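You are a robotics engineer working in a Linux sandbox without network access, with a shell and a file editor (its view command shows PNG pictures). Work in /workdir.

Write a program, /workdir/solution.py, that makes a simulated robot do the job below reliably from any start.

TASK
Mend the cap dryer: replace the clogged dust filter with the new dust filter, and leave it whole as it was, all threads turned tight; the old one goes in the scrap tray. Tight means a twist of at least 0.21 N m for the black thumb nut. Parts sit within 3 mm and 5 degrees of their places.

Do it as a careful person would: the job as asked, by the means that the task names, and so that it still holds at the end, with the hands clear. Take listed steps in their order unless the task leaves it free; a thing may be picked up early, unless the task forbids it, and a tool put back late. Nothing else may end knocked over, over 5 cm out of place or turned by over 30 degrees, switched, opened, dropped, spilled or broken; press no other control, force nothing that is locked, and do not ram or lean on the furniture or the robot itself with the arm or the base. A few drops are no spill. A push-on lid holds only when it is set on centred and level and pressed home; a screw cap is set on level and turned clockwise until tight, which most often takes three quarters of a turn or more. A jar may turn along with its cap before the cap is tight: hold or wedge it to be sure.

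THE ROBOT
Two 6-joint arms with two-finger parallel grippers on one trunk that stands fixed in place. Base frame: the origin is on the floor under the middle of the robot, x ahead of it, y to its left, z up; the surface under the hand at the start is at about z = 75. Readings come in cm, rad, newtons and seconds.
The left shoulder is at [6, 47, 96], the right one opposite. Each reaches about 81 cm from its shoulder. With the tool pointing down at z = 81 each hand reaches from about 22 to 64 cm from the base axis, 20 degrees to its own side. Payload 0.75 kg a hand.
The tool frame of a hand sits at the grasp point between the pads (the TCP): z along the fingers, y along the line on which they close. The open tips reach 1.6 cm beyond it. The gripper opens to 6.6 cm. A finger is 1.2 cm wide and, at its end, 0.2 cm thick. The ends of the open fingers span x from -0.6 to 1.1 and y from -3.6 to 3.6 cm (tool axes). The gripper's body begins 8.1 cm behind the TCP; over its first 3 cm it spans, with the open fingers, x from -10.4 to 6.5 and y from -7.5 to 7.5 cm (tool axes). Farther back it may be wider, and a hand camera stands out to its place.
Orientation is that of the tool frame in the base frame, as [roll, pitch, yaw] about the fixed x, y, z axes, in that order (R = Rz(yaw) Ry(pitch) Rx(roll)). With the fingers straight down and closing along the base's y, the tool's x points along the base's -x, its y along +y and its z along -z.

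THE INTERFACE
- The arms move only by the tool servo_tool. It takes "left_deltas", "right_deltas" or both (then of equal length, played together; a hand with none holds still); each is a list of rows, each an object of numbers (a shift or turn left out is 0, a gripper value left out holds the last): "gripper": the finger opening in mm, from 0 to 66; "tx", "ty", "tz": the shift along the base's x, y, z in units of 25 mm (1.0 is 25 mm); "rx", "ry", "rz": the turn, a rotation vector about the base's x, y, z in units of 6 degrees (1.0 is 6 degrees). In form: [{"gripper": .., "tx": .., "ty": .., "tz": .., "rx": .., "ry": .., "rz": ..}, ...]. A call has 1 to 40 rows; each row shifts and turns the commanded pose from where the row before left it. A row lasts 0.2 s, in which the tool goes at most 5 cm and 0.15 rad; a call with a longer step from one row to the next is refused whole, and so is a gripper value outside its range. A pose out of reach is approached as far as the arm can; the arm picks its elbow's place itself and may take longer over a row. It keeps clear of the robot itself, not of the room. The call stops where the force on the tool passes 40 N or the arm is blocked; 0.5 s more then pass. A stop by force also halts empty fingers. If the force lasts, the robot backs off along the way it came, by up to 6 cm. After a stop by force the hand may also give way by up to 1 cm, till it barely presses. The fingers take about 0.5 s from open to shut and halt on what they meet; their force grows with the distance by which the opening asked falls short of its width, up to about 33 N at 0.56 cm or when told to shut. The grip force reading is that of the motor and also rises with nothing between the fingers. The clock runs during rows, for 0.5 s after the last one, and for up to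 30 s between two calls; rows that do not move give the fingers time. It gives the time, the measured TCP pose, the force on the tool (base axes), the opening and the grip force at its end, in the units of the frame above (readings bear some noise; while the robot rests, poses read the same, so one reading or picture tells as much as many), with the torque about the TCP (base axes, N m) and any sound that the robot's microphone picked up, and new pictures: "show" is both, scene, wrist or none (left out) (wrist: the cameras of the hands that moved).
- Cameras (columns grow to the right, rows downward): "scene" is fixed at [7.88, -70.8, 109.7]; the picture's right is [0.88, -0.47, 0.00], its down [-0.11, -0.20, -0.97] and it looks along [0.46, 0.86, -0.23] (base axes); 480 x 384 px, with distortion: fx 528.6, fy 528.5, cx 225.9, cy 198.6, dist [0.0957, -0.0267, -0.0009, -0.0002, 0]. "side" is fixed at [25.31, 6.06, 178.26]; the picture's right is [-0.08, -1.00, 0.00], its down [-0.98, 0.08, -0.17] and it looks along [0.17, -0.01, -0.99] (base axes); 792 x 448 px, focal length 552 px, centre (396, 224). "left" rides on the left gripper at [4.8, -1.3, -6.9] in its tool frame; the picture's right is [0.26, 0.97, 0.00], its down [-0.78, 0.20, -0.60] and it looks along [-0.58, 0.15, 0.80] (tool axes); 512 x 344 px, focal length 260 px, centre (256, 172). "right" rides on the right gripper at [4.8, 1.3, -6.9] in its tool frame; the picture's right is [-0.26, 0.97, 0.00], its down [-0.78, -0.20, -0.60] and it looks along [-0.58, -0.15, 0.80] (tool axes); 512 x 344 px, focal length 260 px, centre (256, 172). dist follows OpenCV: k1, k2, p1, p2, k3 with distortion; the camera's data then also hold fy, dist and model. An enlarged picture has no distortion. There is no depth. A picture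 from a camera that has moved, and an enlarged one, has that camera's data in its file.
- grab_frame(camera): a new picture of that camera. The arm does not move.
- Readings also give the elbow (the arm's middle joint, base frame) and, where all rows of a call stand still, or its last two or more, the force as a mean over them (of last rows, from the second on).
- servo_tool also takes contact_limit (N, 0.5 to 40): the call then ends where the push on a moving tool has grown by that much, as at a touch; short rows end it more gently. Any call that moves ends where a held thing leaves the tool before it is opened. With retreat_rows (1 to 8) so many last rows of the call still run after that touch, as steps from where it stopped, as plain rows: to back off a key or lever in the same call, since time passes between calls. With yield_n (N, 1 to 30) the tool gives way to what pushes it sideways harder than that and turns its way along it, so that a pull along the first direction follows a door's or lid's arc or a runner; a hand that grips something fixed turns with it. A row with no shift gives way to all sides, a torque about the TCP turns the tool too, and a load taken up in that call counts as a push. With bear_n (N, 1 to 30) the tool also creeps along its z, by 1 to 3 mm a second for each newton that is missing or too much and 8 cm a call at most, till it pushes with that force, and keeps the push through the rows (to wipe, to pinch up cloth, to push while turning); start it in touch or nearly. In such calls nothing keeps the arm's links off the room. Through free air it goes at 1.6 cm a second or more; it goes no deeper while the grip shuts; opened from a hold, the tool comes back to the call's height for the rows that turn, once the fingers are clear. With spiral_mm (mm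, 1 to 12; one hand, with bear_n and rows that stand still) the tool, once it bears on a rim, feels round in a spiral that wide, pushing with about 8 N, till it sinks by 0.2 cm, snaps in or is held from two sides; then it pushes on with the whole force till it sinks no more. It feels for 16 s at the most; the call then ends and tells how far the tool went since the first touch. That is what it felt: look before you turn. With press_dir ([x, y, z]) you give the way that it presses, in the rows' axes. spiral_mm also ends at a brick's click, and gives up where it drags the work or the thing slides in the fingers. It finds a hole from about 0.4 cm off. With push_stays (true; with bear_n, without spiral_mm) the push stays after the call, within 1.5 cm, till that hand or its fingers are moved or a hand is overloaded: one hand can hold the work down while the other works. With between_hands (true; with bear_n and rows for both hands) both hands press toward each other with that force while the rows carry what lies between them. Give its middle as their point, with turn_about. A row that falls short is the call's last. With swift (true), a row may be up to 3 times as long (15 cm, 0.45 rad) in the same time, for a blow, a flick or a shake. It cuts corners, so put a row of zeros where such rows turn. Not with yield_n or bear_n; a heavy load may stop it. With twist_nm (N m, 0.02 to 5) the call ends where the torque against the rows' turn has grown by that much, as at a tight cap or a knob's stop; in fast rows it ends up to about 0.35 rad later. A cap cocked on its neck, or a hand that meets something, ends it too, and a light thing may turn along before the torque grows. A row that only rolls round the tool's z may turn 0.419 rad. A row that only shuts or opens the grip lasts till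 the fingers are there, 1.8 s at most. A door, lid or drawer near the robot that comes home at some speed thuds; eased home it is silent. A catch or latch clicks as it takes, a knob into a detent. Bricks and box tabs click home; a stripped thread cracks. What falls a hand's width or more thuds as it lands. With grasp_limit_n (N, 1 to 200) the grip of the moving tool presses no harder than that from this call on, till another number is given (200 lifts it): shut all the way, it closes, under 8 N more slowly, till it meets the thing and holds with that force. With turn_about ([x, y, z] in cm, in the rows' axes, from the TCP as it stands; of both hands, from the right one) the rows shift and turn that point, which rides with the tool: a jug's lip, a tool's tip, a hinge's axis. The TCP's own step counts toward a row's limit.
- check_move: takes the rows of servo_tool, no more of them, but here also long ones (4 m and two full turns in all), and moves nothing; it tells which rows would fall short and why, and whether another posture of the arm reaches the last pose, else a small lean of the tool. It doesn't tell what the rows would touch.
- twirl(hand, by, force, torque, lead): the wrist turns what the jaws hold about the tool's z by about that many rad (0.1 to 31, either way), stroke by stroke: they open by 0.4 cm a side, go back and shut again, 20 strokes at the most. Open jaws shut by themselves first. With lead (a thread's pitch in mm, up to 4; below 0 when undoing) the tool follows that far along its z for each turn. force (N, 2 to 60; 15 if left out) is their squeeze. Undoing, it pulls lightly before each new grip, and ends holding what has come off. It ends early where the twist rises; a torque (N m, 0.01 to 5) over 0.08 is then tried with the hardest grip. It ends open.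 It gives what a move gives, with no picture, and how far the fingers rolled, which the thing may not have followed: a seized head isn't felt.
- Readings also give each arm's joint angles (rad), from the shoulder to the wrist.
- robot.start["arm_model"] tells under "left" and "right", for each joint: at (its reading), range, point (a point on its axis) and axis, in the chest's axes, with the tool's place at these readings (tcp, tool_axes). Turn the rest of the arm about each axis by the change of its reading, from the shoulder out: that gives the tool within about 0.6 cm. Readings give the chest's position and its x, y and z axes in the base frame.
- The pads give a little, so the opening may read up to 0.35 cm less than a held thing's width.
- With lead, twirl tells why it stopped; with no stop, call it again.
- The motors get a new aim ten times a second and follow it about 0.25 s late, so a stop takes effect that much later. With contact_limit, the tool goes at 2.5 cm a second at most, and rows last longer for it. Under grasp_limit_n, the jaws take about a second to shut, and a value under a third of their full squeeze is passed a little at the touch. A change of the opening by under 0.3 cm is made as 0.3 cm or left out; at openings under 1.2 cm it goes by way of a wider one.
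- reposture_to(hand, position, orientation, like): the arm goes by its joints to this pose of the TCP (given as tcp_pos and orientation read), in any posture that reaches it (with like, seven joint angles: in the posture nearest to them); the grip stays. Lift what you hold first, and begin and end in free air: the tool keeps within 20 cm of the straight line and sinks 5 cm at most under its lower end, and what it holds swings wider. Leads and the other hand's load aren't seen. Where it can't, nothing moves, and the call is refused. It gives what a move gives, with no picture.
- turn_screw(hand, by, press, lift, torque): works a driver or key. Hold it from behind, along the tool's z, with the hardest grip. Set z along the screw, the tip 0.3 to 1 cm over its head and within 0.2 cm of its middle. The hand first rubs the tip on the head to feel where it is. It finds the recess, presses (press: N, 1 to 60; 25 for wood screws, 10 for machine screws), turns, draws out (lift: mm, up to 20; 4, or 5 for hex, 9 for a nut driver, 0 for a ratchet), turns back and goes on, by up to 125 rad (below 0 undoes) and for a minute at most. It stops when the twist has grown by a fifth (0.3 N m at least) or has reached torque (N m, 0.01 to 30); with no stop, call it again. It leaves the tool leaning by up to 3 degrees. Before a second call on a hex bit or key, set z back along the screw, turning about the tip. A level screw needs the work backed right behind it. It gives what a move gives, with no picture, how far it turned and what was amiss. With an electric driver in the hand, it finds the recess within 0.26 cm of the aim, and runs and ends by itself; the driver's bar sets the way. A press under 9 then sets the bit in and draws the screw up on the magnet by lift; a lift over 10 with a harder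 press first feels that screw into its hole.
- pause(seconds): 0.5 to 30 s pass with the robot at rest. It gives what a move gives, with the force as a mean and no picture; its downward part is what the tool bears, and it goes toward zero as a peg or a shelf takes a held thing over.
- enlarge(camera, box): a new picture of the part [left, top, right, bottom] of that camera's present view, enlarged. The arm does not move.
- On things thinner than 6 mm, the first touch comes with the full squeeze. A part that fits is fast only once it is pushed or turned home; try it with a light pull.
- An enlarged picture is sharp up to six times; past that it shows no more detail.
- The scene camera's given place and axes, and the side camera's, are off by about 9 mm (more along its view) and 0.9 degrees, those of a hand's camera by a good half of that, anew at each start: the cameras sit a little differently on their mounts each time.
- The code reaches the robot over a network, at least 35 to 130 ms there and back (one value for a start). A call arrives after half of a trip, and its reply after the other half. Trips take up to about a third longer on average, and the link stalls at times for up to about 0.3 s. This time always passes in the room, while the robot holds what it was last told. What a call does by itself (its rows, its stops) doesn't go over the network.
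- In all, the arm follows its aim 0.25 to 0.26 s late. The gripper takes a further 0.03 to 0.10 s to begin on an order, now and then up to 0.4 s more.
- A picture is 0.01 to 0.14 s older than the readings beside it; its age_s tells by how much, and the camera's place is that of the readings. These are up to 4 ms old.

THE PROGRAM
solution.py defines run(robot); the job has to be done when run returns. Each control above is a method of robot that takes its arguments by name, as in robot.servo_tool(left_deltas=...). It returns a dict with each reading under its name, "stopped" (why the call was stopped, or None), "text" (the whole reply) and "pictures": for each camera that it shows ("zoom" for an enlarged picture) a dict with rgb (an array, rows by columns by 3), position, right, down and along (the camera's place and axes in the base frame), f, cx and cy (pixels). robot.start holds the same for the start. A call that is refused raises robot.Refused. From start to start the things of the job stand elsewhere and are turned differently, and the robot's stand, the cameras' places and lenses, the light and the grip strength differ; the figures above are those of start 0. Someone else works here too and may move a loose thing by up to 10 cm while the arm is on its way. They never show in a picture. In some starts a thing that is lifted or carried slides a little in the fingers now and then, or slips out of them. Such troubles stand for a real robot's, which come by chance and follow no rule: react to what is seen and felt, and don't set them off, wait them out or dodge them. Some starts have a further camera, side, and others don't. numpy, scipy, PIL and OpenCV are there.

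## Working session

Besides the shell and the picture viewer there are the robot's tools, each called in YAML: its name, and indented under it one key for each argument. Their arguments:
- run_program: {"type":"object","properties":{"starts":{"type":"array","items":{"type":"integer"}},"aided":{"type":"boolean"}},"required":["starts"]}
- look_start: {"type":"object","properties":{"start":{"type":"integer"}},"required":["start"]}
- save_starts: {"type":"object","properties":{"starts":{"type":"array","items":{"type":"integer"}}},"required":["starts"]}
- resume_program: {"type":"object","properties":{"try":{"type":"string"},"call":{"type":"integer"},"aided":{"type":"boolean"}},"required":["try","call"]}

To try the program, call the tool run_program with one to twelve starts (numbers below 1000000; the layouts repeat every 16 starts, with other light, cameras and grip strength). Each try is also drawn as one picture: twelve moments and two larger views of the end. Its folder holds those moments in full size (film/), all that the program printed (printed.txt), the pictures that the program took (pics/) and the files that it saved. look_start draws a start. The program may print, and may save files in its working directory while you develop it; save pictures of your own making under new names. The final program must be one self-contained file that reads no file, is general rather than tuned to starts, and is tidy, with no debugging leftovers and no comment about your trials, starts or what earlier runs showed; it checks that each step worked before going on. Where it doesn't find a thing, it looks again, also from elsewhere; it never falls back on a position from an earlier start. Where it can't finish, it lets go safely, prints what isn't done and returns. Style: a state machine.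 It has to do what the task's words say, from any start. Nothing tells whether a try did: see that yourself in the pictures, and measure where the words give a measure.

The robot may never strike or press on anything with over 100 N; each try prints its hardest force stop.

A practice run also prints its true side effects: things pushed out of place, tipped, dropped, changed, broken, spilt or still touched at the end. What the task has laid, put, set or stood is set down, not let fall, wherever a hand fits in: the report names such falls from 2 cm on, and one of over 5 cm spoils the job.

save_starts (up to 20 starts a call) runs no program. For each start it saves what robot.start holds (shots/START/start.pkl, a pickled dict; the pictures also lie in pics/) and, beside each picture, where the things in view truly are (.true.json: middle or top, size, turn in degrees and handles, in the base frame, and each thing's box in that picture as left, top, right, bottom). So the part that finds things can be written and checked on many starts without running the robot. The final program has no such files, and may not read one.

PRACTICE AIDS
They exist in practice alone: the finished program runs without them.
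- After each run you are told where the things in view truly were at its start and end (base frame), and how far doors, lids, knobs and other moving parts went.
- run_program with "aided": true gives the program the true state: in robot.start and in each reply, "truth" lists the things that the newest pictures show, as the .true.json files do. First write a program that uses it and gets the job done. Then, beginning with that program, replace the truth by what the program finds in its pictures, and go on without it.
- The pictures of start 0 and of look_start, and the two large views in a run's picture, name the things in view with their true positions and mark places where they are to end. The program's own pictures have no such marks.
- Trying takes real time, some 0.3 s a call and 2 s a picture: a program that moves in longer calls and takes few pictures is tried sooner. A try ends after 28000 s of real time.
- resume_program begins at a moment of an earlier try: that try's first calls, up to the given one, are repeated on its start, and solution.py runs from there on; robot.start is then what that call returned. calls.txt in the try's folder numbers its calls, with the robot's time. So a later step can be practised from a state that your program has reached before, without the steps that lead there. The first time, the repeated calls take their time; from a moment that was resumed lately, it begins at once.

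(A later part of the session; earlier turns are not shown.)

```bash
cd /workdir && ls runs | tail -5; ls runs/034*; d=$(ls -d runs/034*/* | head -1); ls runs/034*/ | head; f=$(find runs/034* -name log.txt | head -1); echo $f; cut -c1-170 $f | sed 's/ off \[.*//' | grep -v '^    [0-9]* sight ok' | head -330
```

```text
032_start3
033_start3
033_start4
034_start3
034_start4
runs/034_start3:
calls.txt
film
film.png
log.txt
o0012.jpg
o0015.jpg
o0025.jpg
o0029.jpg
o0033.jpg
o0036.jpg
o0039.jpg
o0042.jpg
o0046.jpg
o0053.jpg
o0058.jpg
o0066.jpg
o0070.jpg
o0073.jpg
o0077.jpg
o0081.jpg
o0085.jpg
o0088.jpg
o0092.jpg
o0096.jpg
o0100.jpg
o0104.jpg
o0110.jpg
o0116.jpg
o0121.jpg
o0125.jpg
o0131.jpg
o0137.jpg
o0143.jpg
o0149.jpg
o0154.jpg
o0157.jpg
o0162.jpg
o0165.jpg
o0170.jpg
o0174.jpg
o0181.jpg
o0184.jpg
o0189.jpg
o0195.jpg
o0198.jpg
o0203.jpg
o0211.jpg
o0216.jpg
o0219.jpg
o0224.jpg
o0229.jpg
o0235.jpg
o0238.jpg
o0243.jpg
o0248.jpg
o0252.jpg
o0256.jpg
o0260.jpg
o0266.jpg
o0272.jpg
o0276.jpg
o0281.jpg
o0287.jpg
o0291.jpg
o0295.jpg
o0301.jpg
o0305.jpg
o0309.jpg
o0314.jpg
o0319.jpg
o0322.jpg
o0327.jpg
o0331.jpg
o0336.jpg
o0341.jpg
o0344.jpg
o0350.jpg
o0354.jpg
o0360.jpg
o0365.jpg
o0368.jpg
o0372.jpg
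o0380.jpg
o0383.jpg
o0388.jpg
o0396.jpg
o0400.jpg
o0403.jpg
o0408.jpg
o0416.jpg
o0421.jpg
o0429.jpg
o0432.jpg
o0435.jpg
o0439.jpg
o0445.jpg
o0450.jpg
o0458.jpg
o0462.jpg
o0465.jpg
o0470.jpg
o0478.jpg
o0483.jpg
o0491.jpg
o0495.jpg
o0498.jpg
o0502.jpg
o0510.jpg
o0515.jpg
o0523.jpg
o0527.jpg
o0530.jpg
o0534.jpg
o0540.jpg
o0543.jpg
o0549.jpg
o0566.jpg
o0571.jpg
o0574.jpg
o0579.jpg
o0585.jpg
o0589.jpg
o0594.jpg
o0606.jpg
o0611.jpg
o0614.jpg
o0619.jpg
o0626.jpg
o0631.jpg
o0637.jpg
o0649.jpg
o0652.jpg
o0655.jpg
o0659.jpg
o0668.jpg
o0673.jpg
o0679.jpg
o0690.jpg
o0695.jpg
o0698.jpg
o0703.jpg
o0711.jpg
o0716.jpg
o0722.jpg
o0734.jpg
o0737.jpg
o0740.jpg
o0745.jpg
o0750.jpg
o0756.jpg
o0762.jpg
o0766.jpg
o0770.jpg
o0776.jpg
o0782.jpg
o0787.jpg
o0792.jpg
o0796.jpg
o0801.jpg
o0807.jpg
o0813.jpg
o0818.jpg
o0824.jpg
o0830.jpg
o0836.jpg
o0841.jpg
o0845.jpg
o0849.jpg
o0854.jpg
o0860.jpg
o0864.jpg
o0870.jpg
o0874.jpg
o0881.jpg
o0886.jpg
o0904.jpg
o0909.jpg
o0923.jpg
o0930.jpg
o0933.jpg
o0937.jpg
o0944.jpg
o0950.jpg
o0954.jpg
o0964.jpg
o0970.jpg
o0973.jpg
o0978.jpg
o0983.jpg
o0986.jpg
o0990.jpg
o0993.jpg
o0998.jpg
o1004.jpg
o1010.jpg
o1016.jpg
o1021.jpg
o1024.jpg
o1028.jpg
o1031.jpg
o1036.jpg
o1039.jpg
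o1044.jpg
o1048.jpg
o1053.jpg
o1056.jpg
o1060.jpg
o1063.jpg
o1066.jpg
o1069.jpg
o1072.jpg
o1077.jpg
o1087.jpg
o1093.jpg
o1096.jpg
o1101.jpg
o1107.jpg
o1112.jpg
o1118.jpg
o1121.jpg
o1127.jpg
o1130.jpg
o1137.jpg
o1142.jpg
o1150.jpg
o1155.jpg
o1158.jpg
o1162.jpg
o1170.jpg
o1175.jpg
o1181.jpg
o1193.jpg
pics
printed.txt
rows.txt
s0000.pkl
s0036.pkl
s0042.pkl
s0049.pkl
s0053.pkl
s0056.pkl
s0061.pkl
s0066.pkl
s0176.pkl
s0184.pkl
s0191.pkl
s0198.pkl
s0201.pkl
s0206.pkl
s0211.pkl
s0362.pkl
s0368.pkl
s0376.pkl
s0383.pkl
s0386.pkl
s0391.pkl
s0396.pkl
s0403.pkl
s0412.pkl
s0416.pkl
s0419.pkl
s0424.pkl
s0429.pkl
s0435.pkl
s0441.pkl
s0445.pkl
s0448.pkl
s0453.pkl
s0458.pkl
s0459.pkl
s0465.pkl
s0474.pkl
s0478.pkl
s0481.pkl
s0486.pkl
s0491.pkl
s0492.pkl
s0498.pkl
s0506.pkl
s0510.pkl
s0513.pkl
s0518.pkl
s0523.pkl
s0524.pkl
s0530.pkl
s0536.pkl
s0540.pkl
s0541.pkl
s0561.pkl
s0566.pkl
s0574.pkl
s0581.pkl
s0585.pkl
s0587.pkl
s0601.pkl
s0606.pkl
s0608.pkl
s0614.pkl
s0622.pkl
s0626.pkl
s0629.pkl
s0644.pkl
s0649.pkl
s0655.pkl
s0663.pkl
s0668.pkl
s0671.pkl
s0685.pkl
s0690.pkl
s0698.pkl
s0707.pkl
s0711.pkl
s0714.pkl
s0729.pkl
s0734.pkl
s0879.pkl
s0925.pkl
s0933.pkl
s0939.pkl
s0944.pkl
s0948.pkl
s0959.pkl
s0964.pkl
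s1075.pkl
s1089.pkl
s1090.pkl
s1096.pkl
s1103.pkl
s1107.pkl
s1110.pkl
s1115.pkl
s1118.pkl
s1119.pkl
s1124.pkl
s1127.pkl
s1128.pkl
s1134.pkl
s1137.pkl
s1140.pkl
s1145.pkl
s1150.pkl
s1151.pkl
s1158.pkl
s1165.pkl
s1170.pkl
s1173.pkl
s1188.pkl
s1193.pkl
solution.py
v0012.pkl
v0015.pkl
v0025.pkl
v0029.pkl
v0033.pkl
v0036.pkl
v0039.pkl
v0042.pkl
v0046.pkl
v0053.pkl
v0058.pkl
v0066.pkl
v0070.pkl
v0073.pkl
v0077.pkl
v0081.pkl
v0085.pkl
v0088.pkl
v0092.pkl
v0096.pkl
v0100.pkl
v0104.pkl
v0110.pkl
v0116.pkl
v0121.pkl
v0125.pkl
v0131.pkl
v0137.pkl
v0143.pkl
v0149.pkl
v0154.pkl
v0157.pkl
v0162.pkl
v0165.pkl
v0170.pkl
v0174.pkl
v0181.pkl
v0184.pkl
v0189.pkl
v0195.pkl
v0198.pkl
v0203.pkl
v0211.pkl
v0216.pkl
v0219.pkl
v0224.pkl
v0229.pkl
v0235.pkl
v0238.pkl
v0243.pkl
v0248.pkl
v0252.pkl
v0256.pkl
v0260.pkl
v0266.pkl
v0272.pkl
v0276.pkl
v0281.pkl
v0287.pkl
v0291.pkl
v0295.pkl
v0301.pkl
v0305.pkl
v0309.pkl
v0314.pkl
v0319.pkl
v0322.pkl
v0327.pkl
v0331.pkl
v0336.pkl
v0341.pkl
v0344.pkl
v0350.pkl
v0354.pkl
v0360.pkl
v0365.pkl
v0368.pkl
v0372.pkl
v0380.pkl
v0383.pkl
v0388.pkl
v0396.pkl
v0400.pkl
v0403.pkl
v0408.pkl
v0416.pkl
v0421.pkl
v0429.pkl
v0432.pkl
v0435.pkl
v0439.pkl
v0445.pkl
v0450.pkl
v0458.pkl
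v0462.pkl
v0465.pkl
v0470.pkl
v0478.pkl
v0483.pkl
v0491.pkl
v0495.pkl
v0498.pkl
v0502.pkl
v0510.pkl
v0515.pkl
v0523.pkl
v0527.pkl
v0530.pkl
v0534.pkl
v0540.pkl
v0543.pkl
v0549.pkl
v0566.pkl
v0571.pkl
v0574.pkl
v0579.pkl
v0585.pkl
v0589.pkl
v0594.pkl
v0606.pkl
v0611.pkl
v0614.pkl
v0619.pkl
v0626.pkl
v0631.pkl
v0637.pkl
v0649.pkl
v0652.pkl
v0655.pkl
v0659.pkl
v0668.pkl
v0673.pkl
v0679.pkl
v0690.pkl
v0695.pkl
v0698.pkl
v0703.pkl
v0711.pkl
v0716.pkl
v0722.pkl
v0734.pkl
v0737.pkl
v0740.pkl
v0745.pkl
v0750.pkl
v0756.pkl
v0762.pkl
v0766.pkl
v0770.pkl
v0776.pkl
v0782.pkl
v0787.pkl
v0792.pkl
v0796.pkl
v0801.pkl
v0807.pkl
v0813.pkl
v0818.pkl
v0824.pkl
v0830.pkl
v0836.pkl
v0841.pkl
v0845.pkl
v0849.pkl
v0854.pkl
v0860.pkl
v0864.pkl
v0870.pkl
v0874.pkl
v0881.pkl
v0886.pkl
v0904.pkl
v0909.pkl
v0923.pkl
v0930.pkl
v0933.pkl
v0937.pkl
v0944.pkl
v0950.pkl
v0954.pkl
v0964.pkl
v0970.pkl
v0973.pkl
v0978.pkl
v0983.pkl
v0986.pkl
v0990.pkl
v0993.pkl
v0998.pkl
v1004.pkl
v1010.pkl
v1016.pkl
v1021.pkl
v1024.pkl
v1028.pkl
v1031.pkl
v1036.pkl
v1039.pkl
v1044.pkl
v1048.pkl
v1053.pkl
v1056.pkl
v1060.pkl
v1063.pkl
v1066.pkl
v1069.pkl
v1072.pkl
v1077.pkl
v1087.pkl
v1093.pkl
v1096.pkl
v1101.pkl
v1107.pkl
v1112.pkl
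v1118.pkl
v1121.pkl
v1127.pkl
v1130.pkl
v1137.pkl
v1142.pkl
v1150.pkl
v1155.pkl
v1158.pkl
v1162.pkl
v1170.pkl
v1175.pkl
v1181.pkl
v1193.pkl

runs/034_start4:
calls.txt
film
film.png
log.txt
o0012.jpg
o0015.jpg
o0025.jpg
o0030.jpg
o0034.jpg
o0037.jpg
o0041.jpg
o0049.jpg
o0054.jpg
o0062.jpg
o0067.jpg
o0070.jpg
o0075.jpg
o0078.jpg
o0084.jpg
o0088.jpg
o0091.jpg
o0096.jpg
o0101.jpg
o0107.jpg
o0113.jpg
o0119.jpg
o0124.jpg
o0128.jpg
o0132.jpg
o0137.jpg
o0140.jpg
o0145.jpg
o0148.jpg
o0154.jpg
o0160.jpg
o0166.jpg
o0171.jpg
o0177.jpg
o0180.jpg
o0184.jpg
o0190.jpg
o0194.jpg
o0198.jpg
o0204.jpg
o0209.jpg
o0212.jpg
o0217.jpg
o0225.jpg
o0228.jpg
o0233.jpg
o0241.jpg
o0246.jpg
o0249.jpg
o0253.jpg
o0259.jpg
o0264.jpg
o0268.jpg
o0272.jpg
o0275.jpg
o0279.jpg
o0283.jpg
o0288.jpg
o0291.jpg
o0294.jpg
o0298.jpg
o0301.jpg
o0306.jpg
o0309.jpg
o0313.jpg
o0318.jpg
o0321.jpg
o0326.jpg
o0329.jpg
o0335.jpg
o0338.jpg
o0345.jpg
o0348.jpg
o0352.jpg
o0360.jpg
o0363.jpg
o0368.jpg
o0376.jpg
o0380.jpg
o0383.jpg
o0387.jpg
o0392.jpg
o0397.jpg
o0405.jpg
o0409.jpg
o0412.jpg
o0416.jpg
o0422.jpg
o0427.jpg
o0435.jpg
o0439.jpg
o0442.jpg
o0447.jpg
o0454.jpg
o0459.jpg
o0467.jpg
o0471.jpg
o0474.jpg
o0479.jpg
o0487.jpg
o0493.jpg
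o0501.jpg
o0506.jpg
o0509.jpg
o0513.jpg
o0518.jpg
o0523.jpg
o0529.jpg
o0542.jpg
o0547.jpg
o0550.jpg
o0554.jpg
o0559.jpg
o0564.jpg
o0570.jpg
o0582.jpg
o0587.jpg
o0590.jpg
o0595.jpg
o0604.jpg
o0609.jpg
o0613.jpg
o0624.jpg
o0627.jpg
o0630.jpg
o0634.jpg
o0640.jpg
o0645.jpg
o0649.jpg
o0661.jpg
o0665.jpg
o0668.jpg
o0673.jpg
o0681.jpg
o0686.jpg
o0691.jpg
o0698.jpg
o0703.jpg
o0706.jpg
o0710.jpg
o0715.jpg
o0720.jpg
o0724.jpg
o0730.jpg
o0734.jpg
o0739.jpg
o0743.jpg
o0747.jpg
o0753.jpg
o0759.jpg
o0765.jpg
o0770.jpg
o0774.jpg
o0779.jpg
o0783.jpg
o0788.jpg
o0792.jpg
o0797.jpg
o0803.jpg
o0808.jpg
o0813.jpg
o0817.jpg
o0827.jpg
o0834.jpg
o0837.jpg
o0842.jpg
o0847.jpg
o0852.jpg
o0857.jpg
o0864.jpg
o0867.jpg
o0870.jpg
o0874.jpg
o0879.jpg
o0885.jpg
o0891.jpg
o0895.jpg
o0899.jpg
o0905.jpg
o0909.jpg
o0914.jpg
o0917.jpg
o0921.jpg
o0927.jpg
o0931.jpg
o0934.jpg
o0938.jpg
o0942.jpg
o0948.jpg
o0954.jpg
o0957.jpg
o0961.jpg
o0967.jpg
o0973.jpg
o0978.jpg
o0981.jpg
o0985.jpg
o0990.jpg
o0994.jpg
o0999.jpg
o1006.jpg
o1011.jpg
o1026.jpg
o1033.jpg
o1036.jpg
o1040.jpg
o1048.jpg
o1051.jpg
o1057.jpg
o1067.jpg
pics
printed.txt
rows.txt
s0000.pkl
s0030.pkl
s0031.pkl
s0037.pkl
s0045.pkl
s0049.pkl
s0052.pkl
s0057.pkl
s0062.pkl
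s0206.pkl
s0212.pkl
s0221.pkl
s0228.pkl
s0231.pkl
s0236.pkl
s0241.pkl
s0340.pkl
s0348.pkl
s0356.pkl
s0363.pkl
s0366.pkl
s0371.pkl
s0376.pkl
s0383.pkl
s0388.pkl
s0392.pkl
s0395.pkl
s0400.pkl
s0405.pkl
s0412.pkl
s0418.pkl
s0422.pkl
s0425.pkl
s0430.pkl
s0435.pkl
s0442.pkl
s0449.pkl
s0454.pkl
s0457.pkl
s0462.pkl
s0467.pkl
s0468.pkl
s0474.pkl
s0483.pkl
s0487.pkl
s0491.pkl
s0496.pkl
s0501.pkl
s0503.pkl
s0509.pkl
s0514.pkl
s0518.pkl
s0521.pkl
s0537.pkl
s0542.pkl
s0550.pkl
s0555.pkl
s0559.pkl
s0562.pkl
s0577.pkl
s0582.pkl
s0590.pkl
s0599.pkl
s0604.pkl
s0607.pkl
s0619.pkl
s0624.pkl
s0630.pkl
s0636.pkl
s0640.pkl
s0643.pkl
s0656.pkl
s0661.pkl
s0668.pkl
s0677.pkl
s0681.pkl
s0684.pkl
s0693.pkl
s0698.pkl
s0811.pkl
s0829.pkl
s0837.pkl
s0843.pkl
s0847.pkl
s0850.pkl
s0859.pkl
s0864.pkl
s1004.pkl
s1028.pkl
s1036.pkl
s1044.pkl
s1048.pkl
s1049.pkl
s1062.pkl
s1067.pkl
solution.py
v0012.pkl
v0015.pkl
v0025.pkl
v0030.pkl
v0034.pkl
v0037.pkl
v0041.pkl
v0049.pkl
v0054.pkl
v0062.pkl
v0067.pkl
v0070.pkl
v0075.pkl
v0078.pkl
v0084.pkl
v0088.pkl
v0091.pkl
v0096.pkl
v0101.pkl
v0107.pkl
v0113.pkl
v0119.pkl
v0124.pkl
v0128.pkl
v0132.pkl
v0137.pkl
v0140.pkl
v0145.pkl
v0148.pkl
v0154.pkl
v0160.pkl
v0166.pkl
v0171.pkl
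v0177.pkl
v0180.pkl
v0184.pkl
v0190.pkl
v0194.pkl
v0198.pkl
v0204.pkl
v0209.pkl
v0212.pkl
v0217.pkl
v0225.pkl
v0228.pkl
v0233.pkl
v0241.pkl
v0246.pkl
v0249.pkl
v0253.pkl
v0259.pkl
v0264.pkl
v0268.pkl
v0272.pkl
v0275.pkl
v0279.pkl
v0283.pkl
v0288.pkl
v0291.pkl
v0294.pkl
v0298.pkl
v0301.pkl
v0306.pkl
v0309.pkl
v0313.pkl
v0318.pkl
v0321.pkl
v0326.pkl
v0329.pkl
v0335.pkl
v0338.pkl
v0345.pkl
v0348.pkl
v0352.pkl
v0360.pkl
v0363.pkl
v0368.pkl
v0376.pkl
v0380.pkl
v0383.pkl
v0387.pkl
v0392.pkl
v0397.pkl
v0405.pkl
v0409.pkl
v0412.pkl
v0416.pkl
v0422.pkl
v0427.pkl
v0435.pkl
v0439.pkl
v0442.pkl
v0447.pkl
v0454.pkl
v0459.pkl
v0467.pkl
v0471.pkl
v0474.pkl
v0479.pkl
v0487.pkl
v0493.pkl
v0501.pkl
v0506.pkl
v0509.pkl
v0513.pkl
v0518.pkl
v0523.pkl
v0529.pkl
v0542.pkl
v0547.pkl
v0550.pkl
v0554.pkl
v0559.pkl
v0564.pkl
v0570.pkl
v0582.pkl
v0587.pkl
v0590.pkl
v0595.pkl
v0604.pkl
v0609.pkl
v0613.pkl
v0624.pkl
v0627.pkl
v0630.pkl
v0634.pkl
v0640.pkl
v0645.pkl
v0649.pkl
v0661.pkl
v0665.pkl
v0668.pkl
v0673.pkl
v0681.pkl
v0686.pkl
v0691.pkl
v0698.pkl
v0703.pkl
v0706.pkl
v0710.pkl
v0715.pkl
v0720.pkl
v0724.pkl
v0730.pkl
v0734.pkl
v0739.pkl
v0743.pkl
v0747.pkl
v0753.pkl
v0759.pkl
v0765.pkl
v0770.pkl
v0774.pkl
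v0779.pkl
v0783.pkl
v0788.pkl
v0792.pkl
v0797.pkl
v0803.pkl
v0808.pkl
v0813.pkl
v0817.pkl
v0827.pkl
v0834.pkl
v0837.pkl
v0842.pkl
v0847.pkl
v0852.pkl
v0857.pkl
v0864.pkl
v0867.pkl
v0870.pkl
v0874.pkl
v0879.pkl
v0885.pkl
v0891.pkl
v0895.pkl
v0899.pkl
v0905.pkl
v0909.pkl
v0914.pkl
v0917.pkl
v0921.pkl
v0927.pkl
v0931.pkl
v0934.pkl
v0938.pkl
v0942.pkl
v0948.pkl
v0954.pkl
v0957.pkl
v0961.pkl
v0967.pkl
v0973.pkl
v0978.pkl
v0981.pkl
v0985.pkl
v0990.pkl
v0994.pkl
v0999.pkl
v1006.pkl
v1011.pkl
v1026.pkl
v1033.pkl
v1036.pkl
v1040.pkl
v1048.pkl
v1051.pkl
v1057.pkl
v1067.pkl
runs/034_start3/:
calls.txt
film
film.png
log.txt
o0012.jpg
o0015.jpg
o0025.jpg
o0029.jpg
o0033.jpg
runs/034_start3/log.txt
0 t=0 real=0 SURVEY dome cage 
    mount 1.00 [-0.64  0.66  0.67] [ 0.3  0.3 -0.1]
    mount 0.85 [-0.59 -0.09  1.28] [-0.   0.   0.5]
    25 find_dryer 0.74/301 [ 0.78  0.21 -0.38] [ 2.1 -3.  -5.5] at [37.53 -9.32 75.42] tilt 1.9 1.0s
    25 find_dryer 0.76/307 [-0.63 -0.12 -0.44] [0.9 0.8 4.3] at [37.55 -9.3  75.36] tilt 2.2 1.1s
    25 find_dryer 0.32/115 [0.52 0.83 0.17] [ 0.9 -0.2  1.3] at [ 36.2  -11.21  75.97] tilt 8.9 0.8s
    25 find_dryer 0.07/10 [0.92 0.68 0.41] [ 0.4 -1.1  0.6] at [63.95 -4.51 76.21] tilt 14.7 0.9s
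    25 find_dryer 0.09/15 [1.22 0.75 0.66] [ 0.9 -0.9  0.5] at [64.25 -8.29 76.46] tilt 10.5 0.8s
    25 find_dryer 0.03/5 [ 1.53 -0.25  0.61] [ 0.5 -0.9  0.4] at [64.21 -7.89 76.41] tilt 10.2 0.8s
    36 find_loose 0.38/8 [  6.99 -20.51   0.01] [ 0.   0.1 -0. ] at [ 49.95 -23.89  75.81] tilt 0.1 1.0s
    36 find_loose 0.99/102 [-6.61 24.98  0.05] [ 0.2 -0.3 -0. ] at [36.35 21.6  75.85] tilt 0.3 0.9s
    36 find_loose 0.54/22 [-24.99   0.24   0.02] [-0.1  0.2 -0. ] at [17.97 -3.15 75.82] tilt 0.2 1.3s
    36 find_loose 0.87/75 [-7.3  25.22 -0.03] [-0.5 -0.1 -0. ] at [35.67 21.84 75.77] tilt 0.5 1.2s
36 t=79 real=56 CHOOSE dome cage [([36.7, -8.9, 93.1], -98.0, 0), ([36.7, -8.9, 81.5], -98.0, 0)]
36 t=79 real=56 PLAN dome cage 
36 t=79 real=57 APPROACH dome cage left -> BOARD lean 35
42 t=99 real=69 GRASP dome cage 
49 t=109 real=78 LIFT dome cage 
    53 inspect_hold 0.85/351 [ 0.03 -0.08 -0.01] [ 0.1  0.  -0. ] at [36.78 -9.65 95.9 ] tilt 0.1 0.9s
53 t=114 real=85 CARRY dome cage 
56 t=123 real=91 SET_DOWN dome cage 
    58 inspect_hold 0.87/362 [-0.    0.   -0.01] [-0.   0.1 -0. ] at [49.58 14.39 78.4 ] tilt 0.2 0.7s
    bear 3.0 None t: 128.4
    bear 3.0 None t: 130.7
    pressed [ 0.27 -0.22 -0.37] [-0.1 -0.6 -0.7] part in dryer [24.89 -9.58  0.01] F [-4.2  5.4  5.4] 4.5s
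61 t=131 real=100 RELEASE dome cage 
    66 find_loose 0.90/401 [-0.33  0.82 -0.02] [0.1 0.  0.2] at [49.55 14.67 75.78] tilt 0.1 0.9s
66 t=135 real=107 CHOOSE dome cage [([49.6, 15.2, 79.7], -45.0, 0), ([36.7, -8.9, 81.5], -98.0, 0)]
66 t=135 real=107 CHOOSE first thumb nut [([37.8, -0.8, 82.5], -98.0, 0), ([35.5, -17.0, 82.5], -98.0, 0), ([36.7, -8.9, 81.5], -98.0, 0)]
66 t=135 real=107 UNSCREW first thumb nut 
    strokes right lean 11 sweep 1.47
    wind [-0.4 40.   3. ] out 0.13 rise 0.00 nut-axis [ 0.06 -0.05 -0.15] [-0.03 -0.04  0.06] true [35.5, -17.1, 82.5] -37.0 
    wind [-1.47] out 0.56 rise 0.09 nut-axis [ 0.02  0.01 -0.  ] [ 0.02  0.01 -0.  ] true [35.4, -17.1, 82.6] 112.0 
    wind [-1.47] out 0.99 rise 0.11 nut-axis [-0.06 -0.38 -0.17] [ 0.03 -0.09 -0.01] true [35.3, -17.1, 82.6] -73.0 
    wind [-1.47] out 1.42 rise 0.15 nut-axis [ 0.07 -0.21  0.07] [ 0.04  0.02 -0.04] true [35.0, -17.2, 82.6] 90.0 
    wind [-1.47] out 1.85 rise 0.21 nut-axis [ 0.08 -0.27  0.05] [0.01 0.09 0.04] true [34.6, -17.2, 82.7] -118.0 
    wind [-1.47] out 2.28 rise 0.28 nut-axis [-0.03 -0.32  0.1 ] [-0.06  0.04 -0.08] true [34.4, -17.3, 82.7] 51.0 
    wind [-1.47] out 2.70 rise 0.31 nut-axis [-0.11 -0.22 -0.06] [0.12 0.17 0.07] true [34.1, -17.3, 82.8] -162.0 
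    wind [-1.47] out 3.13 rise 0.35 nut-axis [-0.15 -0.35 -0.03] [-0.02  0.05  0.03] true [33.8, -17.4, 82.8] 12.0 
    wind [-1.47] out 3.56 rise 0.41 nut-axis [-0.07 -0.34  0.04] [ 0.   -0.02 -0.12] true [33.6, -17.4, 82.9] 173.0 
    wind [-1.47] out 3.99 rise 0.44 nut-axis [-0.01 -0.19 -0.02] [ 0.02 -0.01  0.05] true [33.5, -17.4, 82.9] -33.0 
    wind [-1.47] out 4.42 rise 0.48 nut-axis [-0.08 -0.19  0.06] [0.21 0.12 0.16] true [33.1, -17.5, 83.0] 132.0 
    wind [-1.47] out 4.85 rise 0.53 nut-axis [-0.   -0.39  0.15] [0.19 0.25 0.17] true [32.5, -17.5, 83.0] -78.0 
    wind [-1.47] out 5.28 rise 0.58 nut-axis [-0.06 -0.34  0.21] [0.05 0.13 0.07] true [32.3, -17.6, 83.1] 97.0 
    wind [-1.47] out 5.70 rise 0.63 nut-axis [-0.08 -0.21  0.09] [ 0.01  0.   -0.12] true [32.2, -17.6, 83.1] -130.0 
< truncated lines 1165-1260 >
...s
453 t=952 real=812 RELEASE filter guard 
    458 find_loose 0.91/212 [-0.03  0.01  0.07] [ 0.1  0.2 -0. ] at [ 31.94 -29.79  75.87] tilt 0.2 0.9s
458 t=957 real=816 CHOOSE filter guard [([32.2, -29.6, 76.6], 118.0, 0), ([34.9, -9.9, 81.5], -109.0, 0)]
458 t=957 real=816 CHOOSE charcoal filter [([34.8, -10.0, 84.8], -112.0, 0), ([34.9, -9.9, 81.5], -109.0, 0)]
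458 t=957 real=816 PLAN charcoal filter 
459 t=967 real=825 APPROACH charcoal filter left -> BOARD lean 25
465 t=979 real=833 GRASP charcoal filter 
474 t=990 real=841 LIFT charcoal filter 
    478 inspect_hold 0.94/169 [-0.02 -0.12  0.02] [ 0.3  0.3 -0. ] at [ 34.81 -10.66  88.79] tilt 0.3 0.4s
478 t=994 real=845 CARRY charcoal filter 
481 t=1002 real=851 SET_DOWN charcoal filter 
    483 inspect_hold 0.98/175 [-0.01 -0.01 -0.  ] [0.1 0.1 0. ] at [32.36 10.95 78.36] tilt 0.4 0.5s
    bear 3.0 None t: 1007.7
    bear 3.0 None t: 1009.9
    pressed [ 0.06 -0.03 -0.52] [ 0.2 -0.1 -0.3] part in dryer [19.    9.02  0.06] F [-3.5  3.3  6. ] 4.4s
486 t=1010 real=859 RELEASE charcoal filter 
    491 find_loose 1.00/170 [-0.02  0.02  0.01] [ 0.1  0.2 -0. ] at [32.57 10.67 75.81] tilt 0.3 0.5s
491 t=1014 real=862 CHOOSE charcoal filter [([32.6, 11.0, 76.8], -47.0, 0), ([34.9, -10.0, 81.5], -109.0, 0)]
491 t=1014 real=862 CHOOSE clogged dust filter [([34.8, -10.0, 82.5], -109.0, 0), ([34.9, -10.0, 81.5], -109.0, 0)]
491 t=1014 real=862 PLAN clogged dust filter 
492 t=1021 real=865 APPROACH clogged dust filter right -> TRAY lean 5
498 t=1032 real=873 GRASP clogged dust filter 
506 t=1041 real=879 LIFT clogged dust filter 
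    510 inspect_hold 0.99/199 [ 0.09 -0.22 -0.  ] [0.  0.1 0. ] at [ 34.88 -10.1   88.89] tilt 0.3 0.4s
510 t=1046 real=886 CARRY clogged dust filter 
513 t=1054 real=890 SET_DOWN clogged dust filter 
    515 inspect_hold 0.98/197 [ 0.01 -0.01  0.01] [-0.1 -0.1 -0. ] at [ 53.46 -27.05  81.47] tilt 0.4 0.5s
    bear 3.0 None t: 1060.0
    bear 3.0 None t: 1062.3
    pressed [ 0.23  0.08 -0.42] [ 0.3 -0.6  0.1] part in dryer [ -9.57 -23.2    0.51] F [-3.2 -0.4  6.8] 4.5s
518 t=1062 real=899 RELEASE clogged dust filter 
    523 find_loose 0.98/201 [-0.02  0.01  0.04] [ 0.1 -0.1 -0. ] at [ 53.2  -27.18  76.37] tilt 0.1 0.6s
523 t=1067 real=903 CHOOSE clogged dust filter [([53.5, -26.8, 77.4], -127.0, 0), ([34.9, -10.0, 81.5], -109.0, 0)]
523 t=1067 real=903 CHOOSE new dust filter [([36.1, 21.9, 77.0], 78.0, 0), ([34.9, -10.0, 81.5], -109.0, 0)]
523 t=1067 real=903 PLAN new dust filter 
524 t=1075 real=907 APPROACH new dust filter left -> DRYER lean 25
    527 find_loose 1.00/145 [-0.31 -0.02  0.04] [0.2 0.2 0. ] at [36.04 21.58 75.84] tilt 0.3 0.6s
    530 find_loose 0.99/173 [ 0.03 -0.04  0.06] [0.3 0.2 0. ] at [36.07 21.55 75.86] tilt 0.4 0.6s
530 t=1084 real=914 GRASP new dust filter 
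    534 find_loose 1.00/199 [-0.   -0.    0.07] [0.2 0.3 0. ] at [36.07 21.54 75.87] tilt 0.3 0.5s
536 t=1090 real=918 LIFT new dust filter 
    540 inspect_hold 0.99/177 [ 0.04 -0.03  0.01] [-0.1 -0.1  0. ] at [35.97 21.61 78.37] tilt 0.2 0.3s
540 t=1094 real=921 CARRY new dust filter 
541 t=1099 real=925 SEAT new dust filter 
    543 inspect_hold 0.94/167 [-0.01  0.01 -0.  ] [ 0.2  0.1 -0. ] at [34.67 -6.71 88.92] tilt 2.0 0.3s
    549 inspect_hold 0.88/156 [0. 0. 0.] [-0. -0. -0.] at [ 34.72 -10.24  87.78] tilt 0.4 0.5s
    bear 3.0 None t: 1115.1
    bear 3.0 None t: 1117.4
    bear 3.0 None t: 1119.6
    bear 3.0 None t: 1121.8
    bear 3.0 None t: 1124.1
    bear 3.0 None t: 1126.3
    pressed [ 0.03 -0.13 -6.4 ] [-1.5 -0.5  0.3] part in dryer [-0.07 -0.15  5.51] F [-1.2  1.9  5.9] 13.4s
561 t=1126 real=955 RELEASE new dust filter 
    566 sits_right 0.95/169 [ 0.04 -0.02  0.  ] [0.1 0.2 0. ] at [ 34.77 -10.4   81.32] tilt 0.2 0.6s
566 t=1131 real=960 CHOOSE new dust filter [([34.9, -10.0, 82.5], -4.0, 0), ([34.9, -10.0, 81.5], -109.0, 0)]
566 t=1131 real=960 CHOOSE charcoal filter [([32.6, 10.9, 76.8], -47.0, 0), ([34.9, -10.0, 81.5], -109.0, 0)]
566 t=1131 real=960 PLAN charcoal filter 
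566 t=1131 real=961 APPROACH charcoal filter left -> DRYER lean 25
    571 find_loose 0.99/150 [ 0.04 -0.05  0.04] [-0.   0.1  0. ] at [32.61 10.62 75.84] tilt 0.1 0.6s
    574 find_loose 0.97/178 [-0.03  0.    0.05] [-0.   0.2 -0. ] at [32.58 10.63 75.85] tilt 0.2 0.7s
574 t=1145 real=970 GRASP charcoal filter 
    579 find_loose 1.00/209 [-0.01 -0.01  0.06] [0.  0.2 0. ] at [32.57 10.62 75.86] tilt 0.3 0.7s
581 t=1153 real=975 LIFT charcoal filter 
    585 inspect_hold 0.98/183 [ 0.06 -0.05  0.02] [ 0. -0.  0.] at [32.62 10.56 78.43] tilt 0.7 0.4s
585 t=1156 real=979 CARRY charcoal filter 
587 t=1163 real=984 SEAT charcoal filter 
    589 inspect_hold 0.97/181 [-0.01  0.    0.  ] [-0.1 -0.   0. ] at [34.6  -6.88 89.28] tilt 1.9 0.4s
    594 inspect_hold 0.94/175 [ 0.  0. -0.] [-0.1  0.1 -0. ] at [ 34.87 -10.54  88.45] tilt 0.5 0.3s
    bear 3.0 None t: 1174.9
    bear 3.0 None t: 1177.2
    bear 3.0 None t: 1179.4
    bear 3.0 None t: 1181.7
    pressed [ 0.06 -0.13 -3.83] [-0.6 -0.3  0.1] part in dryer [-0.08 -0.11  7.96] F [ 1.2 -2.1  5.8] 9.0s
601 t=1182 real=1001 RELEASE charcoal filter 
    606 sits_right 0.93/174 [-0.01  0.05 -0.01] [0.  0.2 0. ] at [ 34.77 -10.38  83.81] tilt 0.2 0.4s
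606 t=1186 real=1007 CHOOSE charcoal filter [([34.8, -10.0, 84.8], -111.0, 0), ([34.9, -10.0, 81.5], -109.0, 0)]
606 t=1186 real=1007 CHOOSE filter guard [([32.2, -29.6, 76.6], 118.0, 0), ([34.9, -10.0, 81.5], -109.0, 0)]
606 t=1186 real=1007 PLAN filter guard 
608 t=1199 real=1012 APPROACH filter guard right -> DRYER lean 5
    611 find_loose 0.89/182 [-0.02 -0.05  0.03] [ 0.2  0.2 -0. ] at [ 31.92 -29.84  75.83] tilt 0.3 0.7s
    614 find_loose 0.90/199 [-0.    0.03  0.06] [ 0.   0.3 -0. ] at [ 31.91 -29.81  75.86] tilt 0.3 0.8s
614 t=1206 real=1018 GRASP filter guard 
    619 find_loose 0.89/220 [ 0.03 -0.    0.08] [-0.   0.2  0. ] at [ 31.94 -29.82  75.88] tilt 0.2 0.8s
622 t=1215 real=1023 LIFT filter guard 
    626 inspect_hold 0.83/180 [ 0.04 -0.05 -0.02] [ 0.2 -0.2 -0. ] at [ 31.87 -29.9   78.44] tilt 0.3 0.4s
626 t=1218 real=1027 CARRY filter guard 
629 t=1227 real=1032 SEAT filter guard 
    631 inspect_hold 0.91/199 [-0.01  0.    0.02] [ 0.1 -0.1  0. ] at [ 34.87 -10.27  89.02] tilt 0.2 0.7s
    637 inspect_hold 0.89/195 [ 0. -0. -0.] [0.  0.1 0. ] at [ 34.8  -10.36  88.39] tilt 0.5 0.5s
    bear 3.0 None t: 1241.2
    bear 3.0 None t: 1243.4
    bear 3.0 None t: 1245.7
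    bear 3.0 None t: 1247.9
    pressed [-0.02  0.02 -1.7 ] [ 0.8 -0.5  0. ] part in dryer [ 0.07 -0.03 10.01] F [-1.  -0.4  7.9] 9.0s
644 t=1248 real=1050 RELEASE filter guard 
    649 sits_right 0.91/192 [ 0.03  0.07 -0.01] [ 0.1 -0.  -0. ] at [ 34.77 -10.35  85.81] tilt 0.1 0.7s
649 t=1253 real=1056 CHOOSE filter guard [([34.9, -10.0, 86.6], -111.0, 0), ([34.9, -10.0, 81.5], -109.0, 0)]
649 t=1253 real=1056 CHOOSE air hood [([50.7, -8.0, 82.5], 91.0, 0), ([34.9, -10.0, 81.5], -109.0, 0)]
649 t=1253 real=1056 PLAN air hood 
649 t=1253 real=1058 APPROACH air hood right -> DRYER lean 15
    652 find_loose 0.98/183 [ 0.13  0.   -0.01] [0.1 0.  0.8] at [50.6  -8.48 75.79] tilt 0.1 1.8s
    655 find_loose 0.96/187 [-0.01 -0.01  0.01] [ 0.   0.1 -0.1] at [50.59 -8.49 75.81] tilt 0.1 0.8s
655 t=1265 real=1067 GRASP air hood 
    659 find_loose 0.93/177 [ 0.03 -0.03  0.03] [ 0.   0.1 -0. ] at [50.62 -8.52 75.83] tilt 0.1 0.9s
663 t=1276 real=1073 LIFT air hood 
    668 inspect_hold 0.94/185 [-0.01  0.01  0.01] [ 0.1 -0.   0.1] at [50.56 -8.47 78.04] tilt 0.3 0.6s
668 t=1280 real=1078 CARRY air hood 
671 t=1293 real=1087 SEAT air hood 
    673 inspect_hold 0.93/186 [-0.5   0.06 -0.22] [ 0.3  2.4 -0.2] at [ 37.62 -10.59  89.49] tilt 2.7 0.5s
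    679 inspect_hold 0.88/177 [-0. -0. -0.] [-0.  0. -0.] at [ 34.84 -10.2   84.01] tilt 0.5 0.6s
    bear 3.0 None t: 1308.1
    bear 3.0 None t: 1310.3
    bear 3.0 None t: 1312.5
    pressed [ 0.18  0.02 -1.96] [ 0.7 -0.8 -0.1] part in dryer [ 0.24 -0.22  5.46] F [2.6 1.3 7.3] 6.7s
685 t=1312 real=1107 RELEASE air hood 
    690 sits_right 0.83/157 [ 0.04  0.05 -0.03] [ 0.2 -0.1 -0.1] at [ 35.02 -10.2   81.3 ] tilt 0.2 0.6s
690 t=1318 real=1113 CHOOSE air hood [([35.0, -9.9, 88.0], -109.0, 0), ([34.9, -10.0, 81.5], -109.0, 0)]
690 t=1318 real=1113 CHOOSE second thumb nut [([40.8, -26.4, 76.5], 57.0, 0), ([44.9, -15.7, 76.5], -32.0, 0), ([34.9, -10.0, 81.5], -109.0, 0)]
690 t=1318 real=1113 PLAN second thumb nut 
690 t=1318 real=1116 APPROACH second thumb nut right -> DRYER lean 5
    695 find_loose 0.99/70 [-0.07 -0.13  0.08] [ 0.4 -0.  -0. ] at [ 40.54 -26.7   75.88] tilt 0.4 0.4s
    698 find_loose 0.97/84 [ 0.02 -0.03  0.11] [ 0.2  0.  -0. ] at [ 40.55 -26.73  75.91] tilt 0.2 0.5s
698 t=1336 real=1127 GRASP second thumb nut 
    703 find_loose 0.97/94 [0.01 0.02 0.12] [0.4 0.1 0. ] at [ 40.56 -26.71  75.92] tilt 0.4 0.7s
707 t=1346 real=1132 LIFT second thumb nut 
    711 inspect_hold 0.95/75 [0.13 0.05 0.01] [ 0.2 -0.1 -0. ] at [ 40.53 -26.68  78.33] tilt 1.0 0.3s
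711 t=1349 real=1136 CARRY second thumb nut 
714 t=1360 real=1143 SEAT second thumb nut 
    716 inspect_hold 0.89/70 [-0. -0. -0.] [-0.3  0.2  0. ] at [37.51 -2.64 85.27] tilt 0.8 0.4s
    722 inspect_hold 0.89/70 [ 0.  0. -0.] [-0. -0. -0.] at [37.79 -2.42 84.3 ] tilt 0.7 0.4s
    ! call 729 stopped in row 8 (right hand): it sank and bears again, or is held from two sides; the commanded pose is now the measured one []
    bear 4.0 4 t: 1382.0
    pressed [-0.02 -0.23 -0.81] [ 1.2 -0.5  0.2] part in dryer [8.01 0.03 6.68] F [ 7.  10.   4.7] 7.0s
729 t=1382 real=1167 RELEASE second thumb nut 
    734 sits_right 0.85/66 [-0.09 -0.07  0.11] [ 0.2 -0.  -0. ] at [37.51 -2.67 82.57] tilt 0.2 0.4s
734 t=1386 real=1173 CHOOSE second thumb nut [([37.5, -2.3, 83.1], -7.0, 0), ([44.9, -15.7, 76.5], -32.0, 0), ([34.8, -10.1, 81.5], -109.0, 0)]
734 t=1386 real=1173 SCREW second thumb nut 
    strokes right lean 8 sweep 1.05
    wind [0.85] out 5.97 rise 0.67 nut-axis [0.14 0.08 0.03] [-0.09 -0.01  0.34] true [37.4, -2.3, 83.1] -87.0 
    wind [0.85] out 5.74 rise 0.56 nut-axis [ 0.08 -0.25  0.09] [-0.16  0.04 -0.03] true [37.5, -2.3, 83.1] -176.0 
    wind [0.85] out 5.50 rise 0.54 nut-axis [-0.13 -0.03  0.22] [ 0.   -0.02 -0.03] true [37.5, -2.3, 83.0] 94.0 
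    wind [0.85] out 5.27 rise 0.49 nut-axis [-0.06 -0.01  0.23] [-0.03 -0.04 -0.08] true [37.5, -2.3, 83.0] 3.0 
    wind [1.05] out 4.98 rise 0.47 nut-axis [ 0.03 -0.08 -0.01] [-0.02  0.11  0.1 ] true [37.7, -2.3, 83.0] -94.0 
    wind [1.05] out 4.68 rise 0.42 nut-axis [-0.19 -0.23  0.43] [ 0.14  0.11 -0.36] true [37.7, -2.3, 83.0] -176.0 
    wind [1.05] out 4.39 rise 0.41 nut-axis [-0.06 -0.2  -0.24] [-0.08  0.06  0.07] true [37.7, -2.3, 82.9] 85.0 
    wind [1.05] out 4.09 rise 0.36 nut-axis [-0.06 -0.01  0.48] [-0.01 -0.03  0.07] true [37.7, -2.3, 82.9] -3.0 
    wind [1.05] out 3.79 rise 0.33 nut-axis [-0.07 -0.05  0.15] [ 0.08 -0.06 -0.09] true [37.7, -2.3, 82.9] -94.0 
    wind [1.05] out 3.50 rise 0.33 nut-axis [ 0.04 -0.15  0.09] [-0.05  0.06  0.1 ] true [37.8, -2.3, 82.9] 177.0 
    wind [1.05] out 3.20 rise 0.29 nut-axis [-0.15 -0.08 -0.02] [ 0.17  0.01 -0.26] true [37.8, -2.3, 82.8] 84.0 
    wind [1.05] out 2.91 rise 0.28 nut-axis [ 0.22 -0.15 -0.01] [-0.16  0.11  0.2 ] true [37.9, -2.3, 82.8] -7.0 
    wind [1.05] out 2.61 rise 0.23 nut-axis [-0.3  -0.06  0.44] [0.01 0.07 0.06] true [38.3, -2.4, 82.8] -95.0 
    wind [1.05] out 2.32 rise 0.21 nut-axis [-0.19 -0.22  0.33] [ 0.15  0.09 -0.62] true [38.4, -2.4, 82.8] -153.0 
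    wind [1.05] out 2.02 rise 0.19 nut-axis [ 0.05 -0.23 -0.41] [ 0.15  0.05 -0.29] true [38.4, -2.4, 82.7] 107.0 
    wind [1.05] out 1.73 rise 0.17 nut-axis [ 0.19 -0.14  0.23] [-0.08  0.03  0.13] true [38.5, -2.4, 82.7] -7.0 
    wind [1.05] out 1.43 rise 0.15 nut-axis [-0.06 -0.08  0.33] [ 0.07 -0.02 -0.08] true [38.6, -2.4, 82.7] -96.0 
    wind [1.05] out 1.14 rise 0.11 nut-axis [ 0.03 -0.1   0.11] [ 0.01  0.04 -0.05] true [38.7, -2.4, 82.7] 173.0 
    wind [1.05] out 0.84 rise 0.10 nut-axis [-0.15 -0.14  0.31] [ 0.02  0.05 -0.11] true [38.8, -2.5, 82.6] 84.0 
    wind [1.05] out 0.55 rise 0.07 nut-axis [-0.14 -0.1   0.08] [ 0.07 -0.   -0.01] true [39.1, -2.5, 82.6] -8.0 
    wind [ 1.05 16.  ] out 0.25 rise 0.05 nut-axis [-0.11 -0.15  0.38] [ 0.09  0.05 -0.22] true [39.1, -2.6, 82.6] -99.0 
    wind [ 1.05 16.  ] out -0.04 rise 0.03 nut-axis [ 0.01 -0.15  0.16] [-0.01 -0.02  0.09] true [39.6, -2.6, 82.5] 169.0 
    wind [ 1.05 16.  ] out -0.34 rise 0.02 nut-axis [-0.35 -0.4   0.52] [ 0.01 -0.02 -0.11] true [39.6, -2.6, 82.5] 78.0 
    wind [ 1.05 16.  ] out -0.63 rise 0.00 nut-axis [-0.08 -0.22  0.18] [-0.09  0.02  0.07] true [39.9, -2.7, 82.5] -10.0 
    ! call 878 stopped in row 5 (right hand): the held thing left the tool; the commanded pose is now the measured one []
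    wind [ 1.05 16.  ] out -0.63 rise 0.00 nut-axis [-0.02 -0.36  0.14] [-0.02  0.11 -0.22] true [39.9, -2.7, 82.5] -32.0 stopped in row 5 (right hand): the held thing le
879 t=1716 real=1462 TIGHTEN second thumb nut 
    wrench () 0.27668823761304817
    wrench () 0.3867286495695079
925 t=1768 real=1508 CHOOSE second thumb nut [([40.3, -3.1, 82.5], -57.0, 0), ([44.9, -15.6, 76.5], -32.0, 0), ([36.5, -10.3, 81.5], -118.0, 0)]
925 t=1768 real=1508 CHOOSE first thumb nut [([40.3, -3.1, 82.5], -57.0, 0), ([44.9, -15.6, 76.5], -32.0, 0), ([36.5, -10.3, 81.5], -118.0, 0)]
925 t=1768 real=1508 PLAN first thumb nut 
925 t=1768 real=1510 APPROACH first thumb nut right -> DRYER lean 5
    930 find_loose 0.92/61 [ 0.22 -0.24  0.05] [-0.2  0.4  0. ] at [ 44.92 -16.34  75.85] tilt 0.4 0.4s
    933 find_loose 0.95/81 [-0.01 -0.01  0.04] [-0.3 -0.2 -0. ] at [ 44.91 -16.35  75.84] tilt 0.4 0.6s
933 t=1782 real=1519 GRASP first thumb nut 
    937 find_loose 0.98/92 [0.03 0.01 0.04] [-0.4 -0.1  0. ] at [ 44.94 -16.34  75.84] tilt 0.5 0.5s
939 t=1789 real=1523 LIFT first thumb nut 
    944 inspect_hold 0.91/70 [0.05 0.01 0.04] [-0.2 -0.6  0.1] at [ 44.81 -16.47  78.1 ] tilt 1.0 0.2s
944 t=1794 real=1526 CARRY first thumb nut 
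948 t=1809 real=1535 SEAT first thumb nut 
    950 inspect_hold 0.89/68 [-0.   -0.01 -0.01] [-0.2  0.2  0. ] at [ 29.9  -15.55  86.16] tilt 0.4 0.2s
    954 inspect_hold 0.91/69 [-0.01 -0.01 -0.02] [-0.3  0.1  0. ] at [ 32.81 -18.01  83.6 ] tilt 0.4 0.3s
    ! call 959 stopped in row 8 (right hand): it sank and bears again, or is held from two sides; the commanded pose is now the measured one []
    bear 4.0 4 t: 1827.4
    pressed [-0.11  0.04 -0.86] [ 1.3 -0.8  0.5] part in dryer [-8.16  0.05  6.68] F [-2.3 -1.8  2.6] 6.5s
959 t=1827 real=1553 RELEASE first thumb nut 
    964 sits_right 0.88/67 [0.06 0.03 0.16] [-0.9 -0.   0. ] at [ 32.88 -17.97  82.55] tilt 0.9 0.2s
964 t=1832 real=1557 CHOOSE first thumb nut [([40.3, -3.1, 82.5], -57.0, 0), ([32.6, -17.6, 83.1], -150.0, 0), ([36.5, -10.3, 81.5], -118.0, 0)]
964 t=1832 real=1557 SCREW first thumb nut 
```

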